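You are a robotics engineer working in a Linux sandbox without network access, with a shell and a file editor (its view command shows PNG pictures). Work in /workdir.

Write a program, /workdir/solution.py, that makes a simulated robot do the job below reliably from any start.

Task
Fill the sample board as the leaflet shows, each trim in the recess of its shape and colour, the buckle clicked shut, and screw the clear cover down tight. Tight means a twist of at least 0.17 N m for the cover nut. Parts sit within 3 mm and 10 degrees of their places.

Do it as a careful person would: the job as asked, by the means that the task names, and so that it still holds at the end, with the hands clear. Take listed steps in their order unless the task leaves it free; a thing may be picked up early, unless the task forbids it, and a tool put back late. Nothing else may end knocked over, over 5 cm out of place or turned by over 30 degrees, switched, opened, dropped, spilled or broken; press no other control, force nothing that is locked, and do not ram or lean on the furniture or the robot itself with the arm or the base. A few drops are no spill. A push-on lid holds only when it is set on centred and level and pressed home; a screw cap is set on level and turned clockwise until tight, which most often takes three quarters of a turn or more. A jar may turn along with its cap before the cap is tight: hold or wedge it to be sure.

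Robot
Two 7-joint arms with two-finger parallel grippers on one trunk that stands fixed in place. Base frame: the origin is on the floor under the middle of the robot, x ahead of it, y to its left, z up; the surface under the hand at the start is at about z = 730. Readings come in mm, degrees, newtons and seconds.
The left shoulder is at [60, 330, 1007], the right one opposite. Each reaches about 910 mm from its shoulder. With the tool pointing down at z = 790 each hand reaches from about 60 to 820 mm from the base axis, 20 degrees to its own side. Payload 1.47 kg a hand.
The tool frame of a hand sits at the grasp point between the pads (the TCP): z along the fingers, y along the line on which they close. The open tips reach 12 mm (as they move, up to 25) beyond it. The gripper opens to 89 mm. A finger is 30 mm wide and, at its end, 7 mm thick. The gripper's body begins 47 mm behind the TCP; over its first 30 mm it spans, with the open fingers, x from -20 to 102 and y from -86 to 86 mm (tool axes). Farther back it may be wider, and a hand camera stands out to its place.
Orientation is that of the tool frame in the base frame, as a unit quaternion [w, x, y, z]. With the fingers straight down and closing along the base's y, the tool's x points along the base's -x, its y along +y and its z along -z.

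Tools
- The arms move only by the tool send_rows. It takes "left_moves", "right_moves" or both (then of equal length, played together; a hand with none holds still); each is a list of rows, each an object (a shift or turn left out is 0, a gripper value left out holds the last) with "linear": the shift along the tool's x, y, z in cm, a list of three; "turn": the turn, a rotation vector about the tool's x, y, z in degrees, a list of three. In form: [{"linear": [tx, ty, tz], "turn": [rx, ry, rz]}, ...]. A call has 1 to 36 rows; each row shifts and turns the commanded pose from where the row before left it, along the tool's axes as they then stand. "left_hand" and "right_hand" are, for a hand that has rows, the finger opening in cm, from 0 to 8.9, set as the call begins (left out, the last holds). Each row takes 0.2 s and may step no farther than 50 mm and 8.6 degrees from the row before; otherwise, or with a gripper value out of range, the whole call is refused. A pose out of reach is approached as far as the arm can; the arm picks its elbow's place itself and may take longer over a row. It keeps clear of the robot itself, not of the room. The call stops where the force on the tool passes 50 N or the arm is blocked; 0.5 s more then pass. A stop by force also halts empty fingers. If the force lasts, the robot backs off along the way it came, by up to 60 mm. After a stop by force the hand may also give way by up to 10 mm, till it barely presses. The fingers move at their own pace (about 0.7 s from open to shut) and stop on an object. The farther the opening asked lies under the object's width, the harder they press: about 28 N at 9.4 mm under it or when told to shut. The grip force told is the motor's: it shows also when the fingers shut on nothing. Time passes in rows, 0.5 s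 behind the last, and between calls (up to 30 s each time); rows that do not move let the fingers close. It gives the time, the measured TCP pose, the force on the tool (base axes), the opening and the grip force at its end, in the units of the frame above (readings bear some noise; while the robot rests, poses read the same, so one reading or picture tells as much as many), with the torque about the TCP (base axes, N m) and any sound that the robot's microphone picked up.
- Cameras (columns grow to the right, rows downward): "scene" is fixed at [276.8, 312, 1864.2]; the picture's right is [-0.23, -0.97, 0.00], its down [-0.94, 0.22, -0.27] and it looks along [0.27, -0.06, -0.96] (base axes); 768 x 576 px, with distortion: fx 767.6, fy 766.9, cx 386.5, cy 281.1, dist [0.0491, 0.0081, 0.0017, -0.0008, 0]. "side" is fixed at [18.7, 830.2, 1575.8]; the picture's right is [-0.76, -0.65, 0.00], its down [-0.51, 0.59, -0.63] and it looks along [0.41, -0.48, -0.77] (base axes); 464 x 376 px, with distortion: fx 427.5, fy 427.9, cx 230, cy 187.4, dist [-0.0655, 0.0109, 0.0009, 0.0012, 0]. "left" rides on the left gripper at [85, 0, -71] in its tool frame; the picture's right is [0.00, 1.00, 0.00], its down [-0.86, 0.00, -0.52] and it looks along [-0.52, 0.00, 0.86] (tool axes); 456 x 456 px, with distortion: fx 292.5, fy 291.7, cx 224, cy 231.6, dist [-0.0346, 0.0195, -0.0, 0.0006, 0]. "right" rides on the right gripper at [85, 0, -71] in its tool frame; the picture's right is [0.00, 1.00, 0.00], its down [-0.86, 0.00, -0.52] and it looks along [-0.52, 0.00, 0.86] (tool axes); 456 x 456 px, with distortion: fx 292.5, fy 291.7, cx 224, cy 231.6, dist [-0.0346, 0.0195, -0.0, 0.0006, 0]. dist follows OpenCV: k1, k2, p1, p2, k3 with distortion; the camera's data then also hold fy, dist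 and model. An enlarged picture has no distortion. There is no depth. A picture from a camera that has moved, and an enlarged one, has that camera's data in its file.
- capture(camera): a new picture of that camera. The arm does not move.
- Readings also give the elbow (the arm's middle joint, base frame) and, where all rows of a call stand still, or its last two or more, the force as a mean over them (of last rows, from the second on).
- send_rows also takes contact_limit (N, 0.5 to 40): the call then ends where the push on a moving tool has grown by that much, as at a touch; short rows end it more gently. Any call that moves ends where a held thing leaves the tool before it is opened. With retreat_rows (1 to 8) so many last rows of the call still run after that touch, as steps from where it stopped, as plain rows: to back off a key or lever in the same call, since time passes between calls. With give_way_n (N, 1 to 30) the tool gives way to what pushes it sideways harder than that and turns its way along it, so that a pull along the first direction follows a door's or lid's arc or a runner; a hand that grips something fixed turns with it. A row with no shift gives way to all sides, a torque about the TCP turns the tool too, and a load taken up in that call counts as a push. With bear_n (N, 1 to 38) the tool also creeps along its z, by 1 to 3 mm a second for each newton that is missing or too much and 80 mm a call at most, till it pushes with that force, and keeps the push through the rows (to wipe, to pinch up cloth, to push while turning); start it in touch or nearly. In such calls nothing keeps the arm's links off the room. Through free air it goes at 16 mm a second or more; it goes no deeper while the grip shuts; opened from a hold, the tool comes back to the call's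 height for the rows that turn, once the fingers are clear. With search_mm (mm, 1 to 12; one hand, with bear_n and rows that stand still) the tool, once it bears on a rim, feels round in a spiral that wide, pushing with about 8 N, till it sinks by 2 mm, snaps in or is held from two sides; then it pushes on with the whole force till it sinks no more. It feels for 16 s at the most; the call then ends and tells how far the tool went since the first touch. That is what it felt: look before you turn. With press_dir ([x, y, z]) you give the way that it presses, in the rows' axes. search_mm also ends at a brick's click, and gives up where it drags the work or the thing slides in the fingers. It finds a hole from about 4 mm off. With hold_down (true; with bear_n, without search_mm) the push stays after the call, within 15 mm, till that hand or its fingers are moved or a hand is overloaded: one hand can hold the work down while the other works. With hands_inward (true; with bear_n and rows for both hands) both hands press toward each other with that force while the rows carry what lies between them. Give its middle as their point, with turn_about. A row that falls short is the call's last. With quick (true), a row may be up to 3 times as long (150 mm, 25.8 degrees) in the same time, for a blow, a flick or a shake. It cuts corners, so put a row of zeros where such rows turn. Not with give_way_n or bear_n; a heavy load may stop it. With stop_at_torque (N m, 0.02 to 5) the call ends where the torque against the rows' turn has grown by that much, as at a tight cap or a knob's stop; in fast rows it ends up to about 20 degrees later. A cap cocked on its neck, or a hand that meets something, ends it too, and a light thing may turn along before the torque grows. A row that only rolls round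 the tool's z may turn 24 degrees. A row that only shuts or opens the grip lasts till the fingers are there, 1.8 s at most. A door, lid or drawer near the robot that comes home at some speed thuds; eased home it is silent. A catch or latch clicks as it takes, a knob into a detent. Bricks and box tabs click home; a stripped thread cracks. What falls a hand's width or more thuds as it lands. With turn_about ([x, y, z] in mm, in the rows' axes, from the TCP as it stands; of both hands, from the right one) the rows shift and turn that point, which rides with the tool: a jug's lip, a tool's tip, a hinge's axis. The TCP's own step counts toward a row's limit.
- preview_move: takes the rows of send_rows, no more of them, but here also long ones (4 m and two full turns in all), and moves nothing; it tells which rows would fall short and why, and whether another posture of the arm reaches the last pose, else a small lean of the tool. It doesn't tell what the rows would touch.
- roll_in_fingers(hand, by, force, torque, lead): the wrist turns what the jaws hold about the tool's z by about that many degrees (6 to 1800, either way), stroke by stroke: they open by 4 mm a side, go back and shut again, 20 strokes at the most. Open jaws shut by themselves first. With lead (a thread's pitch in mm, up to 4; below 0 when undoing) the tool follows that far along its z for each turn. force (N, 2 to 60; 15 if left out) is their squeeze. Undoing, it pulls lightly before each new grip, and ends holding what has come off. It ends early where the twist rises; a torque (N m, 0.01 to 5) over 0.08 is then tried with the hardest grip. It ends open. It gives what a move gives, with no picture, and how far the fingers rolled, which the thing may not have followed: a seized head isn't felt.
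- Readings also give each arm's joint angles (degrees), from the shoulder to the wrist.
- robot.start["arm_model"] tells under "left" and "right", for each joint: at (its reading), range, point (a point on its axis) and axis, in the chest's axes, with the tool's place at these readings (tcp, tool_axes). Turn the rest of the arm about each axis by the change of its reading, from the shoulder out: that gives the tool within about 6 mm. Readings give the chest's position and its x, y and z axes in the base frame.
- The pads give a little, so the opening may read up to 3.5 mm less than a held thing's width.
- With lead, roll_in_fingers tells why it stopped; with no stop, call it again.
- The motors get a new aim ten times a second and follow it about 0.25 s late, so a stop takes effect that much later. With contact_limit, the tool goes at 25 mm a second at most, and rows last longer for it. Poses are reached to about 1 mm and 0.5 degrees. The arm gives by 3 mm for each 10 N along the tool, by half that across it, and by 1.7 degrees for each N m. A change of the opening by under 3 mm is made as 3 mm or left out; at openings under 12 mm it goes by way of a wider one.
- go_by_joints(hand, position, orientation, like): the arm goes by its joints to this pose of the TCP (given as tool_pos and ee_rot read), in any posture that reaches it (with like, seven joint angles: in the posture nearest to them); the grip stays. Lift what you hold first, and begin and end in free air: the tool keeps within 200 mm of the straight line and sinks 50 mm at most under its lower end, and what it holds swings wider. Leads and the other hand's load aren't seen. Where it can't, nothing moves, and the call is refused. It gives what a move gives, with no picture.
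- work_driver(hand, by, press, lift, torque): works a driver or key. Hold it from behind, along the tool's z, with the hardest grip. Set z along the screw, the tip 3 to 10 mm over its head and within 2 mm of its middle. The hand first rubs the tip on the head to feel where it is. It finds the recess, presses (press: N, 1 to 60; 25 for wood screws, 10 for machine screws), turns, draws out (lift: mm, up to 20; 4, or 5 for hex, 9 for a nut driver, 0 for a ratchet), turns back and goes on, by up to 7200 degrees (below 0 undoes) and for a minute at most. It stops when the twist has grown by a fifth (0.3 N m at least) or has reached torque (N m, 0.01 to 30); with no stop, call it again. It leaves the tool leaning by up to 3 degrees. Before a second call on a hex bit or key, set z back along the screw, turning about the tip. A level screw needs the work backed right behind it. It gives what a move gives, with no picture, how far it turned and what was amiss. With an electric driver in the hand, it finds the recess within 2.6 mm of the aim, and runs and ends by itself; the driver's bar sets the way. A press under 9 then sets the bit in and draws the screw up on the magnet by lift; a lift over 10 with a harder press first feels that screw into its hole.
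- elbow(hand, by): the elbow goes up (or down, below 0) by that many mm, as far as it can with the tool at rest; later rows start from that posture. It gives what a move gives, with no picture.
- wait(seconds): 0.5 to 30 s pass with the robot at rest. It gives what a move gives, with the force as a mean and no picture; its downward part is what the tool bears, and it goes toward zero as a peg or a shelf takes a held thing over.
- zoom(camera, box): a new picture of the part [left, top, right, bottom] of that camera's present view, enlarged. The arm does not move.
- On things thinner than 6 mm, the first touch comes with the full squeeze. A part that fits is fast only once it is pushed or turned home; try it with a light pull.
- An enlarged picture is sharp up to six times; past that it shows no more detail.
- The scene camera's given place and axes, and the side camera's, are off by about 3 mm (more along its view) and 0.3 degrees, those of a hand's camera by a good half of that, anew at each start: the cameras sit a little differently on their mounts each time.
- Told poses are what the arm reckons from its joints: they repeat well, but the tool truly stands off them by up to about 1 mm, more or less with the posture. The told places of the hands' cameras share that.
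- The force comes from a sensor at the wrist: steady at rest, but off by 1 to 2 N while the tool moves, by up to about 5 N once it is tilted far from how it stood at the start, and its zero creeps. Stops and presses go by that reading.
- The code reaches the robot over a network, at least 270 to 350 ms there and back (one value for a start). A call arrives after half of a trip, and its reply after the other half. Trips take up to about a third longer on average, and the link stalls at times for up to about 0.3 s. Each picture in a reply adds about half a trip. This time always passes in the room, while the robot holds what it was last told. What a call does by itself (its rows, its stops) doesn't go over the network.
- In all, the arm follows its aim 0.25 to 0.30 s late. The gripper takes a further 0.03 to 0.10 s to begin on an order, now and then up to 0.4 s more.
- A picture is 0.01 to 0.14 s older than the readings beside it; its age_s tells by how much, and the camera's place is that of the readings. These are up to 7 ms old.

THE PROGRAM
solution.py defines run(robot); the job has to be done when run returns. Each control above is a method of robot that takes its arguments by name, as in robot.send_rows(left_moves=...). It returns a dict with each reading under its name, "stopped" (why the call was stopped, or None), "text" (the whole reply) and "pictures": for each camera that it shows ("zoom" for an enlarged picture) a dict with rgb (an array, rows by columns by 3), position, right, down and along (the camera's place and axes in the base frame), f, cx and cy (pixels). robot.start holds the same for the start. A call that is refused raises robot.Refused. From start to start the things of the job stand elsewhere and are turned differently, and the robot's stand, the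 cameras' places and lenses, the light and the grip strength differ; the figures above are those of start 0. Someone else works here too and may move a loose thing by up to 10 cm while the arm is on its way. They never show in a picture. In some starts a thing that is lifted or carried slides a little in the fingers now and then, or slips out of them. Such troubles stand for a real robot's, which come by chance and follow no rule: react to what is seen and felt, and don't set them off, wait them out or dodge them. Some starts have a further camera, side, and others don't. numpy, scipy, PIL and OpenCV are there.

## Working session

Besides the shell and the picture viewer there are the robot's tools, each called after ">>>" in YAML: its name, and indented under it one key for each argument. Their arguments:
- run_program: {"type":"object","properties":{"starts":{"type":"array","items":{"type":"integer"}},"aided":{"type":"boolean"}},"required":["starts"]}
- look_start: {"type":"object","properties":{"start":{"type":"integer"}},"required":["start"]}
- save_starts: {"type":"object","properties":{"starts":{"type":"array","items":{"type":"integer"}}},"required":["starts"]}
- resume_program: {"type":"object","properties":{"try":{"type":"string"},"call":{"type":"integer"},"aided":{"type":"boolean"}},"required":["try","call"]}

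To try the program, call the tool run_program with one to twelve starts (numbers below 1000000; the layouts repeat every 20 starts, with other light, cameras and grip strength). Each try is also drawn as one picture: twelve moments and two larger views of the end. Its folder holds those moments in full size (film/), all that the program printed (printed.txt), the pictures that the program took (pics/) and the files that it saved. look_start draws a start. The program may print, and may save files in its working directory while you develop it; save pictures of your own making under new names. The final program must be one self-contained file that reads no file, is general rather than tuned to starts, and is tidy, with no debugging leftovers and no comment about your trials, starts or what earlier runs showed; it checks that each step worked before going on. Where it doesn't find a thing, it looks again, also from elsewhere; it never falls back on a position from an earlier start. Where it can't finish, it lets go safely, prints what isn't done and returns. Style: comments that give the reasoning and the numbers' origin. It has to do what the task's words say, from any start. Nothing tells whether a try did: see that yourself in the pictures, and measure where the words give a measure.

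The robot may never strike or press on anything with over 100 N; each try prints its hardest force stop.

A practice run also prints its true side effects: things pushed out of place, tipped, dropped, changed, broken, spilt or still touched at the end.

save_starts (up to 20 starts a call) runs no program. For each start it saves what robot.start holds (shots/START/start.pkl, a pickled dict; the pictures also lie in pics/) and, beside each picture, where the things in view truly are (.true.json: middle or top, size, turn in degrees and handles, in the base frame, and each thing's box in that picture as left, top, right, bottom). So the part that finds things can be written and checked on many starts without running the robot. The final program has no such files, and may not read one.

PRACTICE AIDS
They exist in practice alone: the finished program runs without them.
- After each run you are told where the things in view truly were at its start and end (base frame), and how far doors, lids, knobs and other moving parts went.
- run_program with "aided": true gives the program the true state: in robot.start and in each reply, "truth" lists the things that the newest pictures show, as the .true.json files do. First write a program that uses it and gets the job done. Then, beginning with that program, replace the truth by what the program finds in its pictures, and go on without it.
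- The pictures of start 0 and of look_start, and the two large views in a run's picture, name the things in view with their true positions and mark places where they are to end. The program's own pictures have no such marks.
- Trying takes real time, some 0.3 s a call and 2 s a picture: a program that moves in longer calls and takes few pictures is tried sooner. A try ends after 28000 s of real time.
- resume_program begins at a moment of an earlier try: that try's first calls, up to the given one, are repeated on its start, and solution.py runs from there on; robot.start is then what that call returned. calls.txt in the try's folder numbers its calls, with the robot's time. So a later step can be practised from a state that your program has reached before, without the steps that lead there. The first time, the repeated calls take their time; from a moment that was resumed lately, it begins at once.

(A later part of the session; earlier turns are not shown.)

>>> run_program:
  starts: [171,172,173,174,175,176,177,178,179,180,181,182]

```text
start 171: the program ran to its end; ended at 1595 s after 826 calls; force stops 1, the hardest at 50 N; side effects: none; picture: runs/085_start171/film.png
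truly, at the start (base frame, mm): sample rope lock middle [228.0, -37.0, 736.0], turned -157.0 degrees; sample rope lock middle [334.0, -82.0, 736.0], turned 1.0 degrees; sample rope lock middle [268.0, 48.0, 736.0], turned 90.0 degrees; sample rope lock middle [313.0, -336.0, 736.0], turned -160.0 degrees; sample rope lock middle [329.0, -149.0, 736.0], turned 121.0 degrees; narrow ladder buckle middle [402.0, -150.0, 753.0], turned -91.0 degrees; medium ladder buckle middle [401.0, -210.0, 753.0], turned -91.0 degrees; wide ladder buckle middle [403.0, -75.0, 753.0], turned -91.0 degrees; narrow strap ring middle [468.0, -66.0, 752.0], turned -91.0 degrees; medium strap ring middle [466.0, -211.0, 752.0], turned -91.0 degrees; wide strap ring middle [467.0, -136.0, 752.0], turned -91.0 degrees; barrel toggle middle [613.0, -213.0, 743.0], turned 149.0 degrees; barrel toggle middle [286.0, -269.0, 743.0], turned -70.0 degrees; barrel toggle middle [590.0, -131.0, 743.0], turned 107.0 degrees; buckle socket middle [215.0, -113.0, 737.0], turned -2.0 degrees; board cover middle [453.0, 517.0, 743.0], turned 164.0 degrees
truly, at the end (base frame, mm): sample rope lock middle [487.0, 250.0, 748.0], turned -89.0 degrees; sample rope lock middle [488.0, 199.0, 748.0], turned -89.0 degrees; sample rope lock middle [488.0, 150.0, 748.0], turned -89.0 degrees; sample rope lock middle [489.0, 100.0, 748.0], turned -90.0 degrees; sample rope lock middle [488.0, 49.0, 748.0], turned -90.0 degrees; narrow ladder buckle middle [426.0, 268.0, 746.0], turned -89.0 degrees; medium ladder buckle middle [427.0, 229.0, 746.0], turned -90.0 degrees; wide ladder buckle middle [426.0, 183.0, 746.0], turned -90.0 degrees; narrow strap ring middle [426.0, 127.0, 745.0], turned -89.0 degrees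; medium strap ring middle [426.0, 87.0, 745.0], turned -91.0 degrees; wide strap ring middle [427.0, 39.0, 745.0], turned -90.0 degrees; barrel toggle middle [356.0, 253.0, 755.0], turned -90.0 degrees; barrel toggle middle [357.0, 216.0, 755.0], turned -90.0 degrees; barrel toggle middle [356.0, 178.0, 755.0], turned 90.0 degrees; buckle socket middle [356.0, 107.0, 749.0], turned 0.0 degrees; board cover middle [414.0, 149.0, 783.0], turned 90.0 degrees
Setback with the 25 mm strap ring: the 25 mm strap ring has slipped.
The board is filled and its cover is tight.

start 172: the program ran to its end; ended at 1511 s after 765 calls; force stops 0; side effects: none; picture: runs/085_start172/film.png
truly, at the start (base frame, mm): sample rope lock middle [409.0, -145.0, 736.0], turned -170.0 degrees; sample rope lock middle [367.0, -294.0, 736.0], turned 115.0 degrees; sample rope lock middle [350.0, -81.0, 736.0], turned -81.0 degrees; sample rope lock middle [408.0, -83.0, 736.0], turned 91.0 degrees; sample rope lock middle [512.0, -283.0, 736.0], turned 47.0 degrees; narrow ladder buckle middle [485.0, -91.0, 753.0], turned -94.0 degrees; medium ladder buckle middle [480.0, -151.0, 753.0], turned -94.0 degrees; wide ladder buckle middle [491.0, -16.0, 753.0], turned -94.0 degrees; narrow strap ring middle [556.0, -11.0, 752.0], turned -94.0 degrees; medium strap ring middle [545.0, -156.0, 752.0], turned -94.0 degrees; wide strap ring middle [551.0, -81.0, 752.0], turned -94.0 degrees; barrel toggle middle [718.0, -35.0, 743.0], turned 77.0 degrees; barrel toggle middle [700.0, -164.0, 743.0], turned 94.0 degrees; barrel toggle middle [344.0, -245.0, 743.0], turned -32.0 degrees; buckle socket middle [330.0, -180.0, 737.0], turned -14.0 degrees; board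 cover middle [485.0, 497.0, 743.0], turned 6.0 degrees
truly, at the end (base frame, mm): sample rope lock middle [586.0, 300.0, 748.0], turned -90.0 degrees; sample rope lock middle [586.0, 251.0, 748.0], turned -90.0 degrees; sample rope lock middle [586.0, 200.0, 748.0], turned -90.0 degrees; sample rope lock middle [586.0, 151.0, 748.0], turned -90.0 degrees; sample rope lock middle [587.0, 101.0, 748.0], turned -90.0 degrees; narrow ladder buckle middle [524.0, 318.0, 746.0], turned -90.0 degrees; medium ladder buckle middle [525.0, 280.0, 746.0], turned -89.0 degrees; wide ladder buckle middle [524.0, 233.0, 746.0], turned -90.0 degrees; narrow strap ring middle [525.0, 177.0, 745.0], turned -90.0 degrees; medium strap ring middle [525.0, 138.0, 745.0], turned -90.0 degrees; wide strap ring middle [525.0, 88.0, 745.0], turned -89.0 degrees; barrel toggle middle [455.0, 304.0, 755.0], turned -91.0 degrees; barrel toggle middle [454.0, 265.0, 755.0], turned -89.0 degrees; barrel toggle middle [454.0, 227.0, 755.0], turned -89.0 degrees; buckle socket middle [454.0, 157.0, 749.0], turned 0.0 degrees; board cover middle [513.0, 200.0, 783.0], turned 90.0 degrees
The board is filled and its cover is tight.

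start 173: the program ran to its end; ended at 1604 s after 813 calls; force stops 0; side effects: none; picture: runs/085_start173/film.png
truly, at the start (base frame, mm): sample rope lock middle [326.0, -139.0, 736.0], turned -145.0 degrees; sample rope lock middle [257.0, 43.0, 736.0], turned -75.0 degrees; sample rope lock middle [387.0, 105.0, 736.0], turned -100.0 degrees; sample rope lock middle [362.0, -63.0, 736.0], turned 44.0 degrees; sample rope lock middle [673.0, -75.0, 736.0], turned 6.0 degrees; narrow ladder buckle middle [463.0, -6.0, 753.0], turned -85.0 degrees; medium ladder buckle middle [467.0, -66.0, 753.0], turned -85.0 degrees; wide ladder buckle middle [456.0, 68.0, 753.0], turned -85.0 degrees; narrow strap ring middle [520.0, 83.0, 752.0], turned -85.0 degrees; medium strap ring middle [532.0, -61.0, 752.0], turned -85.0 degrees; wide strap ring middle [526.0, 14.0, 752.0], turned -85.0 degrees; barrel toggle middle [351.0, -61.0, 754.0], turned -57.0 degrees; barrel toggle middle [356.0, 51.0, 743.0], turned -172.0 degrees; barrel toggle middle [713.0, -76.0, 743.0], turned -63.0 degrees; buckle socket middle [365.0, 19.0, 737.0], turned -11.0 degrees; board cover middle [406.0, 594.0, 743.0], turned 6.0 degrees
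truly, at the end (base frame, mm): sample rope lock middle [537.0, 399.0, 748.0], turned -90.0 degrees; sample rope lock middle [536.0, 349.0, 748.0], turned -90.0 degrees; sample rope lock middle [537.0, 300.0, 748.0], turned -90.0 degrees; sample rope lock middle [537.0, 250.0, 748.0], turned -90.0 degrees; sample rope lock middle [537.0, 199.0, 748.0], turned -90.0 degrees; narrow ladder buckle middle [476.0, 418.0, 746.0], turned -90.0 degrees; medium ladder buckle middle [475.0, 380.0, 746.0], turned -90.0 degrees; wide ladder buckle middle [476.0, 333.0, 746.0], turned -90.0 degrees; narrow strap ring middle [475.0, 278.0, 745.0], turned -91.0 degrees; medium strap ring middle [475.0, 238.0, 745.0], turned -90.0 degrees; wide strap ring middle [475.0, 188.0, 745.0], turned -90.0 degrees; barrel toggle middle [406.0, 404.0, 755.0], turned -88.0 degrees; barrel toggle middle [406.0, 365.0, 755.0], turned 90.0 degrees; barrel toggle middle [406.0, 328.0, 755.0], turned 91.0 degrees; buckle socket middle [406.0, 258.0, 749.0], turned 0.0 degrees; board cover middle [464.0, 299.0, 783.0], turned 90.0 degrees
Setback with the blue rope lock: the blue rope lock has slipped.
Setback with the pink toggle: the pink toggle is not where it was.
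The board is filled and its cover is tight.

start 174: the program ran to its end; ended at 1970 s after 1180 calls; force stops 0; side effects: none; picture: runs/085_start174/film.png
truly, at the start (base frame, mm): sample rope lock middle [312.0, -343.0, 736.0], turned 113.0 degrees; sample rope lock middle [262.0, 50.0, 736.0], turned 153.0 degrees; sample rope lock middle [378.0, -57.0, 736.0], turned -42.0 degrees; sample rope lock middle [284.0, -136.0, 736.0], turned -24.0 degrees; sample rope lock middle [472.0, -311.0, 736.0], turned -36.0 degrees; narrow ladder buckle middle [457.0, -147.0, 753.0], turned -92.0 degrees; medium ladder buckle middle [455.0, -207.0, 753.0], turned -92.0 degrees; wide ladder buckle middle [460.0, -72.0, 753.0], turned -92.0 degrees; narrow strap ring middle [525.0, -64.0, 752.0], turned -92.0 degrees; medium strap ring middle [520.0, -209.0, 752.0], turned -92.0 degrees; wide strap ring middle [523.0, -134.0, 752.0], turned -92.0 degrees; barrel toggle middle [647.0, -233.0, 743.0], turned 105.0 degrees; barrel toggle middle [316.0, 126.0, 743.0], turned -24.0 degrees; barrel toggle middle [400.0, -269.0, 737.0], turned 115.0 degrees; buckle socket middle [311.0, -201.0, 737.0], turned 2.0 degrees; board cover middle [459.0, 458.0, 743.0], turned -14.0 degrees
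truly, at the end (base frame, mm): sample rope lock middle [538.0, 249.0, 748.0], turned -90.0 degrees; sample rope lock middle [538.0, 200.0, 748.0], turned -90.0 degrees; sample rope lock middle [539.0, 150.0, 748.0], turned -90.0 degrees; sample rope lock middle [539.0, 101.0, 748.0], turned -90.0 degrees; sample rope lock middle [539.0, 50.0, 748.0], turned -91.0 degrees; narrow ladder buckle middle [477.0, 268.0, 746.0], turned -90.0 degrees; medium ladder buckle middle [478.0, 230.0, 746.0], turned -90.0 degrees; wide ladder buckle middle [477.0, 183.0, 746.0], turned -90.0 degrees; narrow strap ring middle [477.0, 127.0, 745.0], turned -90.0 degrees; medium strap ring middle [478.0, 87.0, 745.0], turned -90.0 degrees; wide strap ring middle [477.0, 39.0, 745.0], turned -90.0 degrees; barrel toggle middle [407.0, 254.0, 755.0], turned -91.0 degrees; barrel toggle middle [407.0, 215.0, 755.0], turned -90.0 degrees; barrel toggle middle [407.0, 178.0, 755.0], turned -89.0 degrees; buckle socket middle [407.0, 108.0, 749.0], turned 0.0 degrees; board cover middle [459.0, 458.0, 743.0], turned -14.0 degrees
Setback with the blue rope lock: the blue rope lock is not where it was.
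Setback with the cover: the cover is not where it was.
Setback with the cover: the cover is not where it was.
Setback with the cover: the cover is not where it was.
Setback with the cover: the cover is not where it was.
Setback with the cover: the cover is not where it was.
Setback with the cover: the cover is not where it was.
Setback with the cover: the cover is not where it was.
Setback with the cover: the cover is not where it was.
Setback with the cover: the cover is not where it was.
Setback with the cover: the cover is not where it was.
Setback with the cover: the cover is not where it was.
Setback with the cover: the cover is not where it was.
Not done: cover, far cover nut, near cover nut.

start 175: the program ran to its end; ended at 1777 s after 940 calls; force stops 0; side effects: none; picture: runs/085_start175/film.png
truly, at the start (base frame, mm): sample rope lock middle [322.0, 101.0, 736.0], turned -75.0 degrees; sample rope lock middle [443.0, -285.0, 736.0], turned 173.0 degrees; sample rope lock middle [804.0, -116.0, 736.0], turned 84.0 degrees; sample rope lock middle [367.0, 207.0, 736.0], turned 65.0 degrees; sample rope lock middle [336.0, -69.0, 736.0], turned 164.0 degrees; narrow ladder buckle middle [495.0, -100.0, 753.0], turned -90.0 degrees; medium ladder buckle middle [495.0, -160.0, 753.0], turned -90.0 degrees; wide ladder buckle middle [495.0, -25.0, 753.0], turned -90.0 degrees; narrow strap ring middle [560.0, -15.0, 752.0], turned -90.0 degrees; medium strap ring middle [560.0, -160.0, 752.0], turned -90.0 degrees; wide strap ring middle [560.0, -85.0, 752.0], turned -90.0 degrees; barrel toggle middle [665.0, -41.0, 743.0], turned -117.0 degrees; barrel toggle middle [461.0, -290.0, 754.0], turned -78.0 degrees; barrel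 toggle middle [355.0, 103.0, 743.0], turned 153.0 degrees; buckle socket middle [379.0, -188.0, 737.0], turned 18.0 degrees; board cover middle [455.0, 555.0, 743.0], turned -110.0 degrees
truly, at the end (base frame, mm): sample rope lock middle [590.0, 300.0, 748.0], turned -90.0 degrees; sample rope lock middle [590.0, 251.0, 748.0], turned -90.0 degrees; sample rope lock middle [589.0, 201.0, 748.0], turned -90.0 degrees; sample rope lock middle [590.0, 151.0, 748.0], turned -90.0 degrees; sample rope lock middle [590.0, 100.0, 748.0], turned -90.0 degrees; narrow ladder buckle middle [528.0, 319.0, 746.0], turned -90.0 degrees; medium ladder buckle middle [528.0, 281.0, 746.0], turned -90.0 degrees; wide ladder buckle middle [528.0, 234.0, 746.0], turned -90.0 degrees; narrow strap ring middle [528.0, 178.0, 745.0], turned -90.0 degrees; medium strap ring middle [528.0, 138.0, 745.0], turned -90.0 degrees; wide strap ring middle [528.0, 90.0, 745.0], turned -90.0 degrees; barrel toggle middle [457.0, 304.0, 755.0], turned 91.0 degrees; barrel toggle middle [458.0, 266.0, 755.0], turned -89.0 degrees; barrel toggle middle [457.0, 228.0, 755.0], turned 90.0 degrees; buckle socket middle [458.0, 159.0, 749.0], turned 0.0 degrees; board cover middle [516.0, 201.0, 783.0], turned -90.0 degrees
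Setback with the green rope lock: the green rope lock has slipped.
Setback with the white rope lock: the white rope lock has slipped.
The board is filled and its cover is tight.

start 176: the program ran to its end; ended at 1544 s after 776 calls; force stops 0; side effects: none; picture: runs/085_start176/film.png
truly, at the start (base frame, mm): sample rope lock middle [402.0, 90.0, 736.0], turned 130.0 degrees; sample rope lock middle [408.0, -206.0, 736.0], turned -21.0 degrees; sample rope lock middle [445.0, -18.0, 736.0], turned 3.0 degrees; sample rope lock middle [543.0, -243.0, 736.0], turned -114.0 degrees; sample rope lock middle [478.0, -133.0, 736.0], turned -78.0 degrees; narrow ladder buckle middle [545.0, -50.0, 753.0], turned -90.0 degrees; medium ladder buckle middle [545.0, -110.0, 753.0], turned -90.0 degrees; wide ladder buckle middle [545.0, 25.0, 753.0], turned -90.0 degrees; narrow strap ring middle [610.0, 35.0, 752.0], turned -90.0 degrees; medium strap ring middle [610.0, -110.0, 752.0], turned -90.0 degrees; wide strap ring middle [610.0, -35.0, 752.0], turned -90.0 degrees; barrel toggle middle [362.0, -57.0, 743.0], turned -168.0 degrees; barrel toggle middle [413.0, 22.0, 743.0], turned 122.0 degrees; barrel toggle middle [596.0, -170.0, 737.0], turned -170.0 degrees; buckle socket middle [375.0, -112.0, 737.0], turned -12.0 degrees; board cover middle [544.0, 570.0, 743.0], turned -6.0 degrees
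truly, at the end (base frame, mm): sample rope lock middle [637.0, 349.0, 748.0], turned -90.0 degrees; sample rope lock middle [637.0, 299.0, 748.0], turned -90.0 degrees; sample rope lock middle [637.0, 250.0, 748.0], turned -90.0 degrees; sample rope lock middle [638.0, 201.0, 748.0], turned -90.0 degrees; sample rope lock middle [638.0, 150.0, 748.0], turned -90.0 degrees; narrow ladder buckle middle [576.0, 368.0, 746.0], turned -89.0 degrees; medium ladder buckle middle [576.0, 330.0, 746.0], turned -90.0 degrees; wide ladder buckle middle [576.0, 283.0, 746.0], turned -90.0 degrees; narrow strap ring middle [576.0, 228.0, 745.0], turned -90.0 degrees; medium strap ring middle [576.0, 188.0, 745.0], turned -90.0 degrees; wide strap ring middle [576.0, 139.0, 745.0], turned -90.0 degrees; barrel toggle middle [505.0, 354.0, 755.0], turned 90.0 degrees; barrel toggle middle [506.0, 316.0, 755.0], turned 87.0 degrees; barrel toggle middle [506.0, 277.0, 755.0], turned 89.0 degrees; buckle socket middle [505.0, 207.0, 749.0], turned 0.0 degrees; board cover middle [564.0, 251.0, 783.0], turned -90.0 degrees
Setback with the green rope lock: the green rope lock is not where it was.
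The board is filled and its cover is tight.

start 177: the program ran to its end; ended at 1578 s after 825 calls; force stops 0; side effects: none; picture: runs/085_start177/film.png
truly, at the start (base frame, mm): sample rope lock middle [401.0, 318.0, 736.0], turned -146.0 degrees; sample rope lock middle [550.0, -283.0, 736.0], turned -2.0 degrees; sample rope lock middle [405.0, -286.0, 736.0], turned -69.0 degrees; sample rope lock middle [469.0, -52.0, 736.0], turned -137.0 degrees; sample rope lock middle [381.0, -28.0, 736.0], turned 88.0 degrees; narrow ladder buckle middle [545.0, -100.0, 753.0], turned -90.0 degrees; medium ladder buckle middle [545.0, -160.0, 753.0], turned -90.0 degrees; wide ladder buckle middle [545.0, -25.0, 753.0], turned -90.0 degrees; narrow strap ring middle [610.0, -15.0, 752.0], turned -90.0 degrees; medium strap ring middle [610.0, -160.0, 752.0], turned -90.0 degrees; wide strap ring middle [610.0, -85.0, 752.0], turned -90.0 degrees; barrel toggle middle [715.0, 270.0, 756.0], turned -59.0 degrees; barrel toggle middle [441.0, -148.0, 743.0], turned 80.0 degrees; barrel toggle middle [711.0, 162.0, 743.0], turned 50.0 degrees; buckle socket middle [373.0, -188.0, 737.0], turned 21.0 degrees; board cover middle [526.0, 533.0, 742.0], turned -29.0 degrees
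truly, at the end (base frame, mm): sample rope lock middle [638.0, 300.0, 748.0], turned -90.0 degrees; sample rope lock middle [638.0, 250.0, 748.0], turned -90.0 degrees; sample rope lock middle [638.0, 201.0, 748.0], turned -90.0 degrees; sample rope lock middle [638.0, 150.0, 748.0], turned -90.0 degrees; sample rope lock middle [638.0, 100.0, 748.0], turned -90.0 degrees; narrow ladder buckle middle [577.0, 317.0, 746.0], turned -89.0 degrees; medium ladder buckle middle [577.0, 280.0, 746.0], turned -90.0 degrees; wide ladder buckle middle [576.0, 232.0, 746.0], turned -90.0 degrees; narrow strap ring middle [576.0, 178.0, 745.0], turned -90.0 degrees; medium strap ring middle [576.0, 137.0, 745.0], turned -90.0 degrees; wide strap ring middle [577.0, 88.0, 745.0], turned -92.0 degrees; barrel toggle middle [506.0, 303.0, 755.0], turned -89.0 degrees; barrel toggle middle [507.0, 265.0, 755.0], turned -90.0 degrees; barrel toggle middle [506.0, 228.0, 755.0], turned -85.0 degrees; buckle socket middle [507.0, 158.0, 749.0], turned 0.0 degrees; board cover middle [565.0, 200.0, 783.0], turned -90.0 degrees
Setback with the 38 mm ladder buckle: the 38 mm ladder buckle has slipped.
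Setback with the pink toggle: the pink toggle has slid in the fingers.
The board is filled and its cover is tight.

start 178: the program ran to its end; ended at 1476 s after 786 calls; force stops 0; side effects: none; picture: runs/085_start178/film.png
truly, at the start (base frame, mm): sample rope lock middle [243.0, 197.0, 736.0], turned 7.0 degrees; sample rope lock middle [234.0, 72.0, 736.0], turned 140.0 degrees; sample rope lock middle [235.0, -236.0, 736.0], turned 50.0 degrees; sample rope lock middle [315.0, -78.0, 736.0], turned 63.0 degrees; sample rope lock middle [351.0, -255.0, 736.0], turned -29.0 degrees; narrow ladder buckle middle [395.0, -50.0, 753.0], turned -90.0 degrees; medium ladder buckle middle [395.0, -110.0, 753.0], turned -90.0 degrees; wide ladder buckle middle [395.0, 25.0, 753.0], turned -90.0 degrees; narrow strap ring middle [460.0, 35.0, 752.0], turned -90.0 degrees; medium strap ring middle [460.0, -110.0, 752.0], turned -90.0 degrees; wide strap ring middle [460.0, -35.0, 752.0], turned -90.0 degrees; barrel toggle middle [576.0, -86.0, 743.0], turned -140.0 degrees; barrel toggle middle [310.0, 64.0, 743.0], turned -145.0 degrees; barrel toggle middle [298.0, -110.0, 743.0], turned 76.0 degrees; buckle socket middle [239.0, -110.0, 737.0], turned 7.0 degrees; board cover middle [378.0, 565.0, 743.0], turned -2.0 degrees
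truly, at the end (base frame, mm): sample rope lock middle [487.0, 349.0, 748.0], turned -90.0 degrees; sample rope lock middle [486.0, 299.0, 748.0], turned -91.0 degrees; sample rope lock middle [487.0, 249.0, 748.0], turned -91.0 degrees; sample rope lock middle [486.0, 199.0, 748.0], turned -91.0 degrees; sample rope lock middle [486.0, 150.0, 748.0], turned -90.0 degrees; narrow ladder buckle middle [426.0, 367.0, 746.0], turned -90.0 degrees; medium ladder buckle middle [425.0, 330.0, 746.0], turned -90.0 degrees; wide ladder buckle middle [425.0, 283.0, 746.0], turned -90.0 degrees; narrow strap ring middle [425.0, 228.0, 745.0], turned -90.0 degrees; medium strap ring middle [424.0, 187.0, 745.0], turned -90.0 degrees; wide strap ring middle [424.0, 139.0, 745.0], turned -90.0 degrees; barrel toggle middle [355.0, 354.0, 755.0], turned 90.0 degrees; barrel toggle middle [355.0, 316.0, 755.0], turned 88.0 degrees; barrel toggle middle [355.0, 278.0, 755.0], turned -92.0 degrees; buckle socket middle [355.0, 208.0, 749.0], turned 0.0 degrees; board cover middle [413.0, 250.0, 783.0], turned -90.0 degrees
The board is filled and its cover is tight.

start 179: the program ran to its end; ended at 1543 s after 793 calls; force stops 0; side effects: none; picture: runs/085_start179/film.png
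truly, at the start (base frame, mm): sample rope lock middle [385.0, -75.0, 736.0], turned -40.0 degrees; sample rope lock middle [366.0, 23.0, 736.0], turned -92.0 degrees; sample rope lock middle [302.0, -47.0, 736.0], turned -95.0 degrees; sample rope lock middle [287.0, -222.0, 736.0], turned 150.0 degrees; sample rope lock middle [305.0, 158.0, 736.0], turned 130.0 degrees; narrow ladder buckle middle [470.0, -97.0, 753.0], turned -84.0 degrees; medium ladder buckle middle [476.0, -157.0, 753.0], turned -84.0 degrees; wide ladder buckle middle [462.0, -23.0, 753.0], turned -84.0 degrees; narrow strap ring middle [525.0, -6.0, 752.0], turned -84.0 degrees; medium strap ring middle [541.0, -150.0, 752.0], turned -84.0 degrees; wide strap ring middle [533.0, -76.0, 752.0], turned -84.0 degrees; barrel toggle middle [248.0, 72.0, 743.0], turned 67.0 degrees; barrel toggle middle [309.0, -36.0, 754.0], turned 21.0 degrees; barrel toggle middle [343.0, -197.0, 743.0], turned -49.0 degrees; buckle socket middle [286.0, -112.0, 737.0], turned 18.0 degrees; board cover middle [424.0, 612.0, 743.0], turned 66.0 degrees
truly, at the end (base frame, mm): sample rope lock middle [538.0, 350.0, 748.0], turned -90.0 degrees; sample rope lock middle [537.0, 301.0, 748.0], turned -90.0 degrees; sample rope lock middle [538.0, 251.0, 748.0], turned -90.0 degrees; sample rope lock middle [538.0, 200.0, 748.0], turned -90.0 degrees; sample rope lock middle [538.0, 151.0, 748.0], turned -90.0 degrees; narrow ladder buckle middle [476.0, 369.0, 746.0], turned -89.0 degrees; medium ladder buckle middle [476.0, 331.0, 746.0], turned -90.0 degrees; wide ladder buckle middle [477.0, 283.0, 746.0], turned -89.0 degrees; narrow strap ring middle [476.0, 228.0, 745.0], turned -90.0 degrees;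 medium strap ring middle [477.0, 188.0, 745.0], turned -90.0 degrees; wide strap ring middle [476.0, 139.0, 745.0], turned -91.0 degrees; barrel toggle middle [406.0, 354.0, 755.0], turned -91.0 degrees; barrel toggle middle [406.0, 316.0, 755.0], turned -89.0 degrees; barrel toggle middle [406.0, 278.0, 755.0], turned -83.0 degrees; buckle socket middle [407.0, 208.0, 749.0], turned 0.0 degrees; board cover middle [464.0, 250.0, 783.0], turned 90.0 degrees
Setback with the purple toggle: the purple toggle has slipped.
The board is filled and its cover is tight.

start 180: the program ran to its end; ended at 1426 s after 769 calls; force stops 0; side effects: none; picture: runs/085_start180/film.png
truly, at the start (base frame, mm): sample rope lock middle [346.0, 138.0, 736.0], turned -75.0 degrees; sample rope lock middle [406.0, 9.0, 736.0], turned 149.0 degrees; sample rope lock middle [334.0, 34.0, 736.0], turned -130.0 degrees; sample rope lock middle [524.0, -184.0, 736.0], turned 56.0 degrees; sample rope lock middle [738.0, 49.0, 736.0], turned 119.0 degrees; narrow ladder buckle middle [508.0, -7.0, 753.0], turned -88.0 degrees; medium ladder buckle middle [510.0, -67.0, 753.0], turned -88.0 degrees; wide ladder buckle middle [506.0, 68.0, 753.0], turned -88.0 degrees; narrow strap ring middle [571.0, 79.0, 752.0], turned -88.0 degrees; medium strap ring middle [575.0, -66.0, 752.0], turned -88.0 degrees; wide strap ring middle [573.0, 9.0, 752.0], turned -88.0 degrees; barrel toggle middle [443.0, -93.0, 743.0], turned -92.0 degrees; barrel toggle middle [312.0, 226.0, 743.0], turned 136.0 degrees; barrel toggle middle [367.0, -145.0, 743.0], turned 98.0 degrees; buckle socket middle [396.0, -77.0, 737.0], turned 11.0 degrees; board cover middle [539.0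, 604.0, 743.0], turned 3.0 degrees
truly, at the end (base frame, mm): sample rope lock middle [587.0, 400.0, 748.0], turned -90.0 degrees; sample rope lock middle [587.0, 350.0, 748.0], turned -91.0 degrees; sample rope lock middle [586.0, 300.0, 748.0], turned -90.0 degrees; sample rope lock middle [587.0, 249.0, 748.0], turned -91.0 degrees; sample rope lock middle [587.0, 199.0, 748.0], turned -91.0 degrees; narrow ladder buckle middle [526.0, 417.0, 746.0], turned -90.0 degrees; medium ladder buckle middle [526.0, 380.0, 746.0], turned -90.0 degrees; wide ladder buckle middle [526.0, 332.0, 746.0], turned -90.0 degrees; narrow strap ring middle [525.0, 277.0, 745.0], turned -90.0 degrees; medium strap ring middle [526.0, 238.0, 745.0], turned -90.0 degrees; wide strap ring middle [525.0, 189.0, 745.0], turned -90.0 degrees; barrel toggle middle [456.0, 404.0, 755.0], turned 88.0 degrees; barrel toggle middle [456.0, 366.0, 755.0], turned 93.0 degrees; barrel toggle middle [456.0, 328.0, 755.0], turned -89.0 degrees; buckle socket middle [455.0, 258.0, 749.0], turned 0.0 degrees; board cover middle [514.0, 300.0, 783.0], turned 90.0 degrees
Setback with the buckle plug: the buckle plug has slipped.
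The board is filled and its cover is tight.

start 181: the program ran to its end; ended at 1602 s after 877 calls; force stops 0; side effects: none; picture: runs/085_start181/film.png
truly, at the start (base frame, mm): sample rope lock middle [226.0, -8.0, 736.0], turned 114.0 degrees; sample rope lock middle [346.0, -264.0, 736.0], turned 96.0 degrees; sample rope lock middle [316.0, -168.0, 736.0], turned -29.0 degrees; sample rope lock middle [262.0, -337.0, 736.0], turned -152.0 degrees; sample rope lock middle [299.0, -57.0, 736.0], turned 68.0 degrees; narrow ladder buckle middle [417.0, -152.0, 753.0], turned -87.0 degrees; medium ladder buckle middle [420.0, -212.0, 753.0], turned -87.0 degrees; wide ladder buckle middle [412.0, -77.0, 753.0], turned -87.0 degrees; narrow strap ring middle [476.0, -63.0, 752.0], turned -87.0 degrees; medium strap ring middle [485.0, -208.0, 752.0], turned -87.0 degrees; wide strap ring middle [481.0, -133.0, 752.0], turned -87.0 degrees; barrel toggle middle [252.0, -137.0, 743.0], turned -36.0 degrees; barrel toggle middle [322.0, -27.0, 743.0], turned -14.0 degrees; barrel toggle middle [316.0, -239.0, 743.0], turned -150.0 degrees; buckle socket middle [244.0, -168.0, 737.0], turned 7.0 degrees; board cover middle [379.0, 447.0, 743.0], turned 3.0 degrees
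truly, at the end (base frame, mm): sample rope lock middle [488.0, 251.0, 748.0], turned -90.0 degrees; sample rope lock middle [487.0, 201.0, 748.0], turned -90.0 degrees; sample rope lock middle [487.0, 151.0, 748.0], turned -90.0 degrees; sample rope lock middle [487.0, 101.0, 748.0], turned -90.0 degrees; sample rope lock middle [487.0, 50.0, 748.0], turned -89.0 degrees; narrow ladder buckle middle [426.0, 269.0, 746.0], turned -90.0 degrees; medium ladder buckle middle [426.0, 231.0, 746.0], turned -89.0 degrees; wide ladder buckle middle [426.0, 183.0, 746.0], turned -90.0 degrees; narrow strap ring middle [426.0, 128.0, 745.0], turned -90.0 degrees; medium strap ring middle [427.0, 88.0, 745.0], turned -91.0 degrees; wide strap ring middle [426.0, 39.0, 745.0], turned -90.0 degrees; barrel toggle middle [356.0, 254.0, 755.0], turned 90.0 degrees; barrel toggle middle [356.0, 216.0, 755.0], turned -90.0 degrees; barrel toggle middle [356.0, 178.0, 755.0], turned -87.0 degrees; buckle socket middle [356.0, 109.0, 749.0], turned 1.0 degrees; board cover middle [414.0, 151.0, 783.0], turned 90.0 degrees
Setback with the 25 mm strap ring: the 25 mm strap ring has slipped.
Setback with the orange toggle: the orange toggle is not where it was.
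The board is filled and its cover is tight.

start 182: the program ran to its end; ended at 1481 s after 761 calls; force stops 0; side effects: none; picture: runs/085_start182/film.png
truly, at the start (base frame, mm): sample rope lock middle [261.0, -213.0, 736.0], turned 34.0 degrees; sample rope lock middle [223.0, 212.0, 736.0], turned 153.0 degrees; sample rope lock middle [250.0, -35.0, 736.0], turned -179.0 degrees; sample rope lock middle [247.0, 97.0, 736.0], turned 161.0 degrees; sample rope lock middle [316.0, -100.0, 736.0], turned -66.0 degrees; narrow ladder buckle middle [402.0, -58.0, 753.0], turned -85.0 degrees; medium ladder buckle middle [407.0, -117.0, 753.0], turned -85.0 degrees; wide ladder buckle middle [396.0, 17.0, 753.0], turned -85.0 degrees; narrow strap ring middle [460.0, 32.0, 752.0], turned -85.0 degrees; medium strap ring middle [472.0, -112.0, 752.0], turned -85.0 degrees; wide strap ring middle [466.0, -38.0, 752.0], turned -85.0 degrees; barrel toggle middle [567.0, -89.0, 743.0], turned -72.0 degrees; barrel toggle middle [590.0, -168.0, 743.0], turned 56.0 degrees; barrel toggle middle [339.0, -202.0, 743.0], turned -142.0 degrees; buckle socket middle [238.0, -114.0, 737.0], turned -18.0 degrees; board cover middle [414.0, 539.0, 743.0], turned 5.0 degrees
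truly, at the end (base frame, mm): sample rope lock middle [487.0, 350.0, 748.0], turned -90.0 degrees; sample rope lock middle [488.0, 300.0, 748.0], turned -90.0 degrees; sample rope lock middle [488.0, 250.0, 748.0], turned -90.0 degrees; sample rope lock middle [488.0, 199.0, 748.0], turned -90.0 degrees; sample rope lock middle [487.0, 149.0, 748.0], turned -91.0 degrees; narrow ladder buckle middle [426.0, 368.0, 746.0], turned -90.0 degrees; medium ladder buckle middle [426.0, 330.0, 746.0], turned -90.0 degrees; wide ladder buckle middle [426.0, 283.0, 746.0], turned -90.0 degrees; narrow strap ring middle [426.0, 228.0, 745.0], turned -90.0 degrees; medium strap ring middle [425.0, 187.0, 745.0], turned -90.0 degrees; wide strap ring middle [426.0, 139.0, 745.0], turned -90.0 degrees; barrel toggle middle [356.0, 353.0, 755.0], turned -91.0 degrees; barrel toggle middle [356.0, 316.0, 755.0], turned 90.0 degrees; barrel toggle middle [356.0, 278.0, 755.0], turned 88.0 degrees; buckle socket middle [355.0, 208.0, 749.0], turned 0.0 degrees; board cover middle [414.0, 250.0, 783.0], turned 90.0 degrees
The board is filled and its cover is tight.
```

View /workdir/runs/085_start174/film.png

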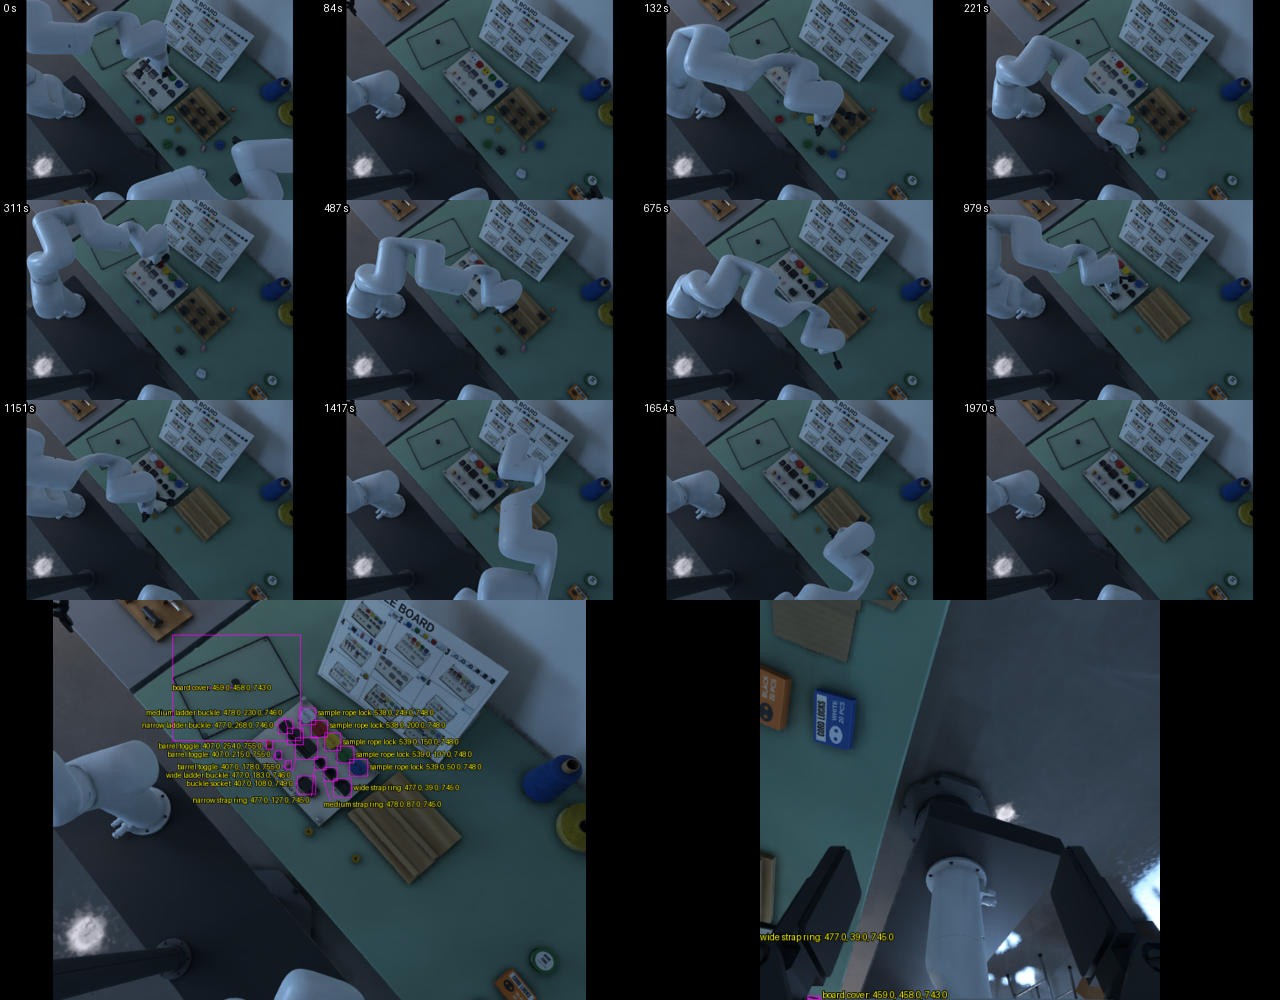

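```bash
cd /workdir; tail -112 runs/085_start174/calls.txt | awk '{printf "%s %s %s; ", $1,$2,substr($4,1,4)} END {print ""}'; ls runs/085_start174/pics | sort -n | grep png | tail -48 | tr '\n' ' '; sed -n 150,300p src/c_finding.py
```

```text
1069 1819.3 zoom; 1070 1819.8 zoom; 1071 1824.8 send; 1072 1825.2 zoom; 1073 1825.7 zoom; 1074 1826.2 zoom; 1075 1826.7 zoom; 1076 1833.4 send; 1077 1833.8 zoom; 1078 1834.3 zoom; 1079 1834.7 zoom; 1080 1835.2 zoom; 1081 1840.5 send; 1082 1842.3 go_b; 1083 1842.6 zoom; 1084 1843.1 zoom; 1085 1843.6 zoom; 1086 1844.1 zoom; 1087 1844.6 zoom; 1088 1845.1 zoom; 1089 1845.6 zoom; 1090 1846.1 zoom; 1091 1846.6 zoom; 1092 1848.7 zoom; 1093 1849.2 zoom; 1094 1849.7 zoom; 1095 1850.2 zoom; 1096 1850.7 zoom; 1097 1851.2 zoom; 1098 1851.7 zoom; 1099 1852.2 zoom; 1100 1852.7 zoom; 1101 1855.3 go_b; 1102 1857.5 send; 1103 1857.8 zoom; 1104 1858.3 zoom; 1105 1858.8 zoom; 1106 1859.3 zoom; 1107 1862.8 send; 1108 1863.1 zoom; 1109 1863.6 zoom; 1110 1864.1 zoom; 1111 1864.6 zoom; 1112 1868.1 send; 1113 1868.4 zoom; 1114 1868.9 zoom; 1115 1869.4 zoom; 1116 1869.9 zoom; 1117 1873.5 send; 1118 1873.8 zoom; 1119 1874.3 zoom; 1120 1874.7 zoom; 1121 1875.2 zoom; 1122 1879.2 send; 1123 1879.5 zoom; 1124 1880.0 zoom; 1125 1880.5 zoom; 1126 1880.9 zoom; 1127 1888.1 send; 1128 1889.7 go_b; 1129 1892.5 go_b; 1130 1895.4 send; 1131 1895.8 zoom; 1132 1896.2 zoom; 1133 1896.7 zoom; 1134 1897.2 zoom; 1135 1900.7 send; 1136 1901.1 zoom; 1137 1901.5 zoom; 1138 1902.0 zoom; 1139 1902.6 zoom; 1140 1906.1 send; 1141 1906.4 zoom; 1142 1906.9 zoom; 1143 1907.4 zoom; 1144 1907.8 zoom; 1145 1911.4 send; 1146 1911.7 zoom; 1147 1912.2 zoom; 1148 1912.7 zoom; 1149 1913.1 zoom; 1150 1917.0 send; 1151 1917.4 zoom; 1152 1917.9 zoom; 1153 1918.4 zoom; 1154 1918.8 zoom; 1155 1926.1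 send; 1156 1927.6 go_b; 1157 1930.4 go_b; 1158 1932.3 go_b; 1159 1937.3 send; 1160 1937.6 zoom; 1161 1938.0 zoom; 1162 1938.5 zoom; 1163 1939.1 zoom; 1164 1945.8 send; 1165 1946.1 zoom; 1166 1946.6 zoom; 1167 1947.1 zoom; 1168 1947.6 zoom; 1169 1952.6 send; 1170 1952.9 zoom; 1171 1953.4 zoom; 1172 1953.8 zoom; 1173 1954.4 zoom; 1174 1961.1 send; 1175 1961.4 zoom; 1176 1961.9 zoom; 1177 1962.4 zoom; 1178 1962.9 zoom; 1179 1968.2 send; 1180 1969.9 go_b; 
1174_zoom.png 1175_zoom.png 1176_zoom.png 1177_zoom.png 1179_zoom.png 1180_zoom.png 1181_zoom.png 1182_zoom.png 1184_zoom.png 1185_zoom.png 1186_zoom.png 1187_zoom.png 1192_zoom.png 1193_zoom.png 1194_zoom.png 1195_zoom.png 1197_zoom.png 1198_zoom.png 1199_zoom.png 1200_zoom.png 1202_zoom.png 1203_zoom.png 1204_zoom.png 1205_zoom.png 1207_zoom.png 1208_zoom.png 1209_zoom.png 1210_zoom.png 1212_zoom.png 1213_zoom.png 1214_zoom.png 1215_zoom.png 1222_zoom.png 1223_zoom.png 1224_zoom.png 1225_zoom.png 1227_zoom.png 1228_zoom.png 1229_zoom.png 1230_zoom.png 1232_zoom.png 1233_zoom.png 1234_zoom.png 1235_zoom.png 1237_zoom.png 1238_zoom.png 1239_zoom.png 1240_zoom.png         _, score, _, corner = cv2.minMaxLoc(correlate(evidence, coarse(turned)))
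        found.append(Fit(level(*chart.low + 3 * np.array(corner) + half, 0, yaw), score))
    return best_of(found)


def find_board(view, chart, paints):
    """A pale slab with its pattern of recesses."""
    stencil = Chart(0, 195)
    slab, recesses = stencil.draw(BOARD.solids), stencil.draw(RIMS)
    rough = lay_stencil(chart, paints["board"] | paints["white"], slab - recesses,
                        widen(slab, 10) - slab + recesses, range(0, 360, 3))
    # A fixed camera's told place is off along its view, so the slab may seem to float or sink.
    fit = plainer(*(refine([view], BOARD, rough.pose, (10, 10, z, 0, 0, 20), 5.0) for z in (0, 4)))
    pose = along_sight(view, fit.pose, fit.pose[:3, 3], -fit.pose[2, 3])
    return pose if rough.support > 0.5 and fit.support > 0.5 else None


def find_rack(view, chart, paints):
    """A wooden slab.  Its rails show as light stripes with shade on either side."""
    def stripes(pose):
        def light(aside, z):
            points = apply(pose, box(range(-100, 101, 2), RAILS + aside, (z,)))
            return np.percentile(sample(view.smooth, view.project(points)[None]).sum(2), 75)
        return 2 * light(0, RAIL_TOP) - light(-11, RACK_TOP) - light(11, RACK_TOP)

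    slab = Chart(0, 160).draw(RACK.solids)
    rough = lay_stencil(chart, paints["wood"], slab, widen(slab, 10) - slab, range(0, 180, 3))
    pose = refine([view], RACK, rough.pose, ON_FLOOR, 5.0).pose
    return max(pose, pose @ turn(z=180), key=stripes) if rough.support > 0.45 else None


def find_cover(view, chart, paints, over_board):
    """A thin dark frame round a dark knob."""
    stencil = Chart(0, 195)
    pane = stencil.draw(COVER.solids)
    dark = widen(pane, 1) - widen(pane, -5) + stencil.draw(KNOB.solids)
    rough = lay_stencil(chart, widen(paints["black"], 3), dark, widen(dark, 12) - widen(dark, 6),
                        range(0, 180, 2))
    middle = apply(rough.pose, (0, 0, CHART_HEIGHT))
    top = COVER_THICK + (POST_TOP if over_board(middle) else 0)
    pose = shift(z=CHART_HEIGHT - COVER_THICK) @ rough.pose
    pose = along_sight(view, pose, middle, top - CHART_HEIGHT)
    fit = plainer(*(refine([view], COVER, pose, freedom, 5.0) for freedom in (ON_FLOOR, ANY_WAY)))
    return fit.pose if rough.support > 0.3 and fit.support > 0.4 else None


def match_outline(view, shape, colour, middle, radius, floor, taken=()):
    """Likely poses near a place: the thing's colour just inside its outline and not outside."""
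    z = floor + shape.height / 2
    stencil = Chart(middle, 1.4 * shape.radius + 5)
    chart = Chart(middle, 1.4 * shape.radius + 5 + radius)
    paints, seen = chart.paints(view, z)
    evidence, found = paints[colour] - seen / 2, []
    rim = len(stencil.places) // 2
    barred = chart.draw(taken)[rim:-rim, rim:-rim]
    for rest in shape.rests:
        fits = []
        for yaw in range(0, 360, 360 if shape.round and rest != 90 else 10):
            pose = shape.resting(*middle, floor, yaw, rest)
            body = stencil.draw(view.on_plane(view.project(apply(pose, solid)), z)
                                for solid in shape.solids)
            bands = balanced(body - widen(body, -3), widen(body, 3) - body)
            scores = correlate(evidence, bands)
            if not seen.all():
                # What is hidden counts little against a pose, as long as some of the colour shows.
                scores *= correlate(paints[colour], np.maximum(bands, 0)) > 0.2
                scores /= 0.75 * correlate(seen, abs(bands) / 2) + 0.25
            _, score, _, corner = cv2.minMaxLoc(scores - barred)
            fits.append(Fit(shift(*chart.low + corner - stencil.low) @ pose, score))
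        peaks = [fit for k, fit in enumerate(fits)
                 if fit.support >= max(fits[k - 1].support, fits[(k + 1) % len(fits)].support)]
        found += sorted(peaks, key=lambda fit: -fit.support)[:4]
    return found


def swung(shape, pose, *swing):
    """A thing's pose after a turn about its middle."""
    middle = apply(pose, shape.middle)
    return shift(*middle) @ turn(*swing) @ shift(*-middle) @ pose


def likeliest(fits):
    return [fit for fit in fits if fit.support > max(best_of(fits).support - 0.3, 0.25)]


def confirm(views, shape, rough, freedom, reach=2.0):
    """Refine a likely pose and rate it: edges count most, and overturned things are rare."""
    pose, support = refine(views, shape, rough.pose, freedom, reach)
    shown = max(view.shows_past_slabs(apply(pose, shape.points)).mean() for view in views)
    support *= min(2 * shown, 1)        # a few edges fit almost anything
    return Fit(pose, 0.75 * support + 0.25 * rough.support - 0.04 * (tilt_of(pose) > 45))


def grazing_planes(view, colour, middle, radius):
    """Planes through the camera that touch the patch of colour at a place, as normal and offset."""
    chart, eye = Chart(middle[:2], radius + 35, 0.5), view.pose[:3, 3]
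    paints, _ = chart.paints(view, middle[2])
    mask = paints[colour]
    if colour == "black":
        # Aslant it may shine in any grey, as the board does; and the board's sides are black too.
        pixels, (outline, top) = view.project(chart.points(middle[2])), view.slabs[0]
        foot, rim = (depth_inside(outline, view.on_plane(pixels, z)) for z in (0, top))
        grey = mask | paints["board"] | paints["white"]
        mask = np.where(rim > 1, mask, grey & (np.maximum(foot, rim) < -2))
    _, labels, _, centres = cv2.connectedComponentsWithStats(np.uint8(widen(widen(mask, -2), 2)))
    near = norm(centres - chart.cells(middle), axis=1) * chart.step < radius
    patch = chart.places[near[labels] & (labels > 0)]
    if len(patch) == 0:
        return np.zeros((0, 4))
    outward = arc(1, 0, 345, step=15)
    extents = (patch @ outward.T).max(0)
    normals = np.c_[outward, (extents - outward @ eye[:2]) / (eye[2] - middle[2])]
    return np.c_[normals, normals @ eye] / norm(normals, axis=1, keepdims=True)


def any_attitude(views, shape, colour, middle):
    """Likely poses of a thing that may lie any way: those in which it just fills its outlines."""
    middle = np.maximum(middle, (-np.inf, -np.inf, BOARD_TOP))
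    planes = np.vstack([grazing_planes(view, colour, middle, shape.radius) for view in views])
    if len(planes) < 48:        # it takes two pictures, of 24 planes each
        return []
    # A flat trim looks the same from both faces, so the upper one is taken for its top.
    turns = range(0, 360, 15)
    tilts, spins = (range(0, 181, 10), (0,)) if shape.round else (range(10, 90, 15), turns)
    attitudes = Rotation.from_euler("ZYZ", box(turns, tilts, spins), degrees=True).as_matrix()
    room = np.transpose([plane[3] - (plane[:3] @ attitudes @ shape.points.T).max(1)
                         for plane in planes])
    # Part of an outline may be hidden, so the planes that disagree count less and less.
    normals, agree = planes[:, :3], np.ones_like(room)
    for _ in range(6):
        weighted = normals.T * agree[:, None]
        places = np.linalg.solve(weighted @ normals, weighted @ room[..., None])[..., 0]
        agree = 1 / (1 + ((room - places @ normals.T) / 1.2) ** 2)
    return [Fit(shift(*places[k]) @ turn(*rotation_of(attitudes[k])), 0.5)
            for k in np.argsort(-agree.sum(1))[:30]]


def find_nearby(views, shape, colour, pose):
    """A thing's pose within 14 mm of a guess and 20 mm of its height: level, aslant or on edge."""
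    def placed(rough, *swings):
        scans = (scan(views, shape, swung(shape, rough.pose, *swing), 3, range(-20, 21, 2))
                 for swing in swings)
        return Fit(best_of(scans).pose, rough.support)

    middle, floor = apply(pose, shape.middle), apply(pose, shape.points)[:, 2].min()
    outlines = likeliest(match_outline(views[-1], shape, colour, middle[:2], 14, floor))
    outlines.append(Fit(pose, 0.5))
    likely = [placed(rough, *box((0,), (0,), (0, -3.3, 3.3))) for rough in outlines]
    fit = best_of(confirm(views, shape, rough, (3, 3, 3, 0, 0, 5), 1.0) for rough in likely)
    if fit.support < 0.8:
        fit = plainer(fit, best_of(confirm(views, shape, rough, ANY_WAY) for rough in likely))
```

>>> save_starts:
  starts: [171,172,173,174,175,176,177,178,179,180,181,182]

```text
shots/171: start.pkl, pics/000_scene.true.json, pics/000_right.true.json, pics/000_left.true.json, pics/000_side.true.json
shots/172: start.pkl, pics/000_scene.true.json, pics/000_right.true.json, pics/000_left.true.json, pics/000_side.true.json
shots/173: start.pkl, pics/000_scene.true.json, pics/000_right.true.json, pics/000_left.true.json, pics/000_side.true.json
shots/174: start.pkl, pics/000_scene.true.json, pics/000_right.true.json, pics/000_left.true.json, pics/000_side.true.json
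shots/175: start.pkl, pics/000_scene.true.json, pics/000_right.true.json, pics/000_left.true.json, pics/000_side.true.json
shots/176: start.pkl, pics/000_scene.true.json, pics/000_right.true.json, pics/000_left.true.json, pics/000_side.true.json
shots/177: start.pkl, pics/000_scene.true.json, pics/000_right.true.json, pics/000_left.true.json, pics/000_side.true.json
shots/178: start.pkl, pics/000_scene.true.json, pics/000_right.true.json, pics/000_left.true.json, pics/000_side.true.json
shots/179: start.pkl, pics/000_scene.true.json, pics/000_right.true.json, pics/000_left.true.json, pics/000_side.true.json
shots/180: start.pkl, pics/000_scene.true.json, pics/000_right.true.json, pics/000_left.true.json, pics/000_side.true.json
shots/181: start.pkl, pics/000_scene.true.json, pics/000_right.true.json, pics/000_left.true.json, pics/000_side.true.json
shots/182: start.pkl, pics/000_scene.true.json, pics/000_right.true.json, pics/000_left.true.json, pics/000_side.true.json
```

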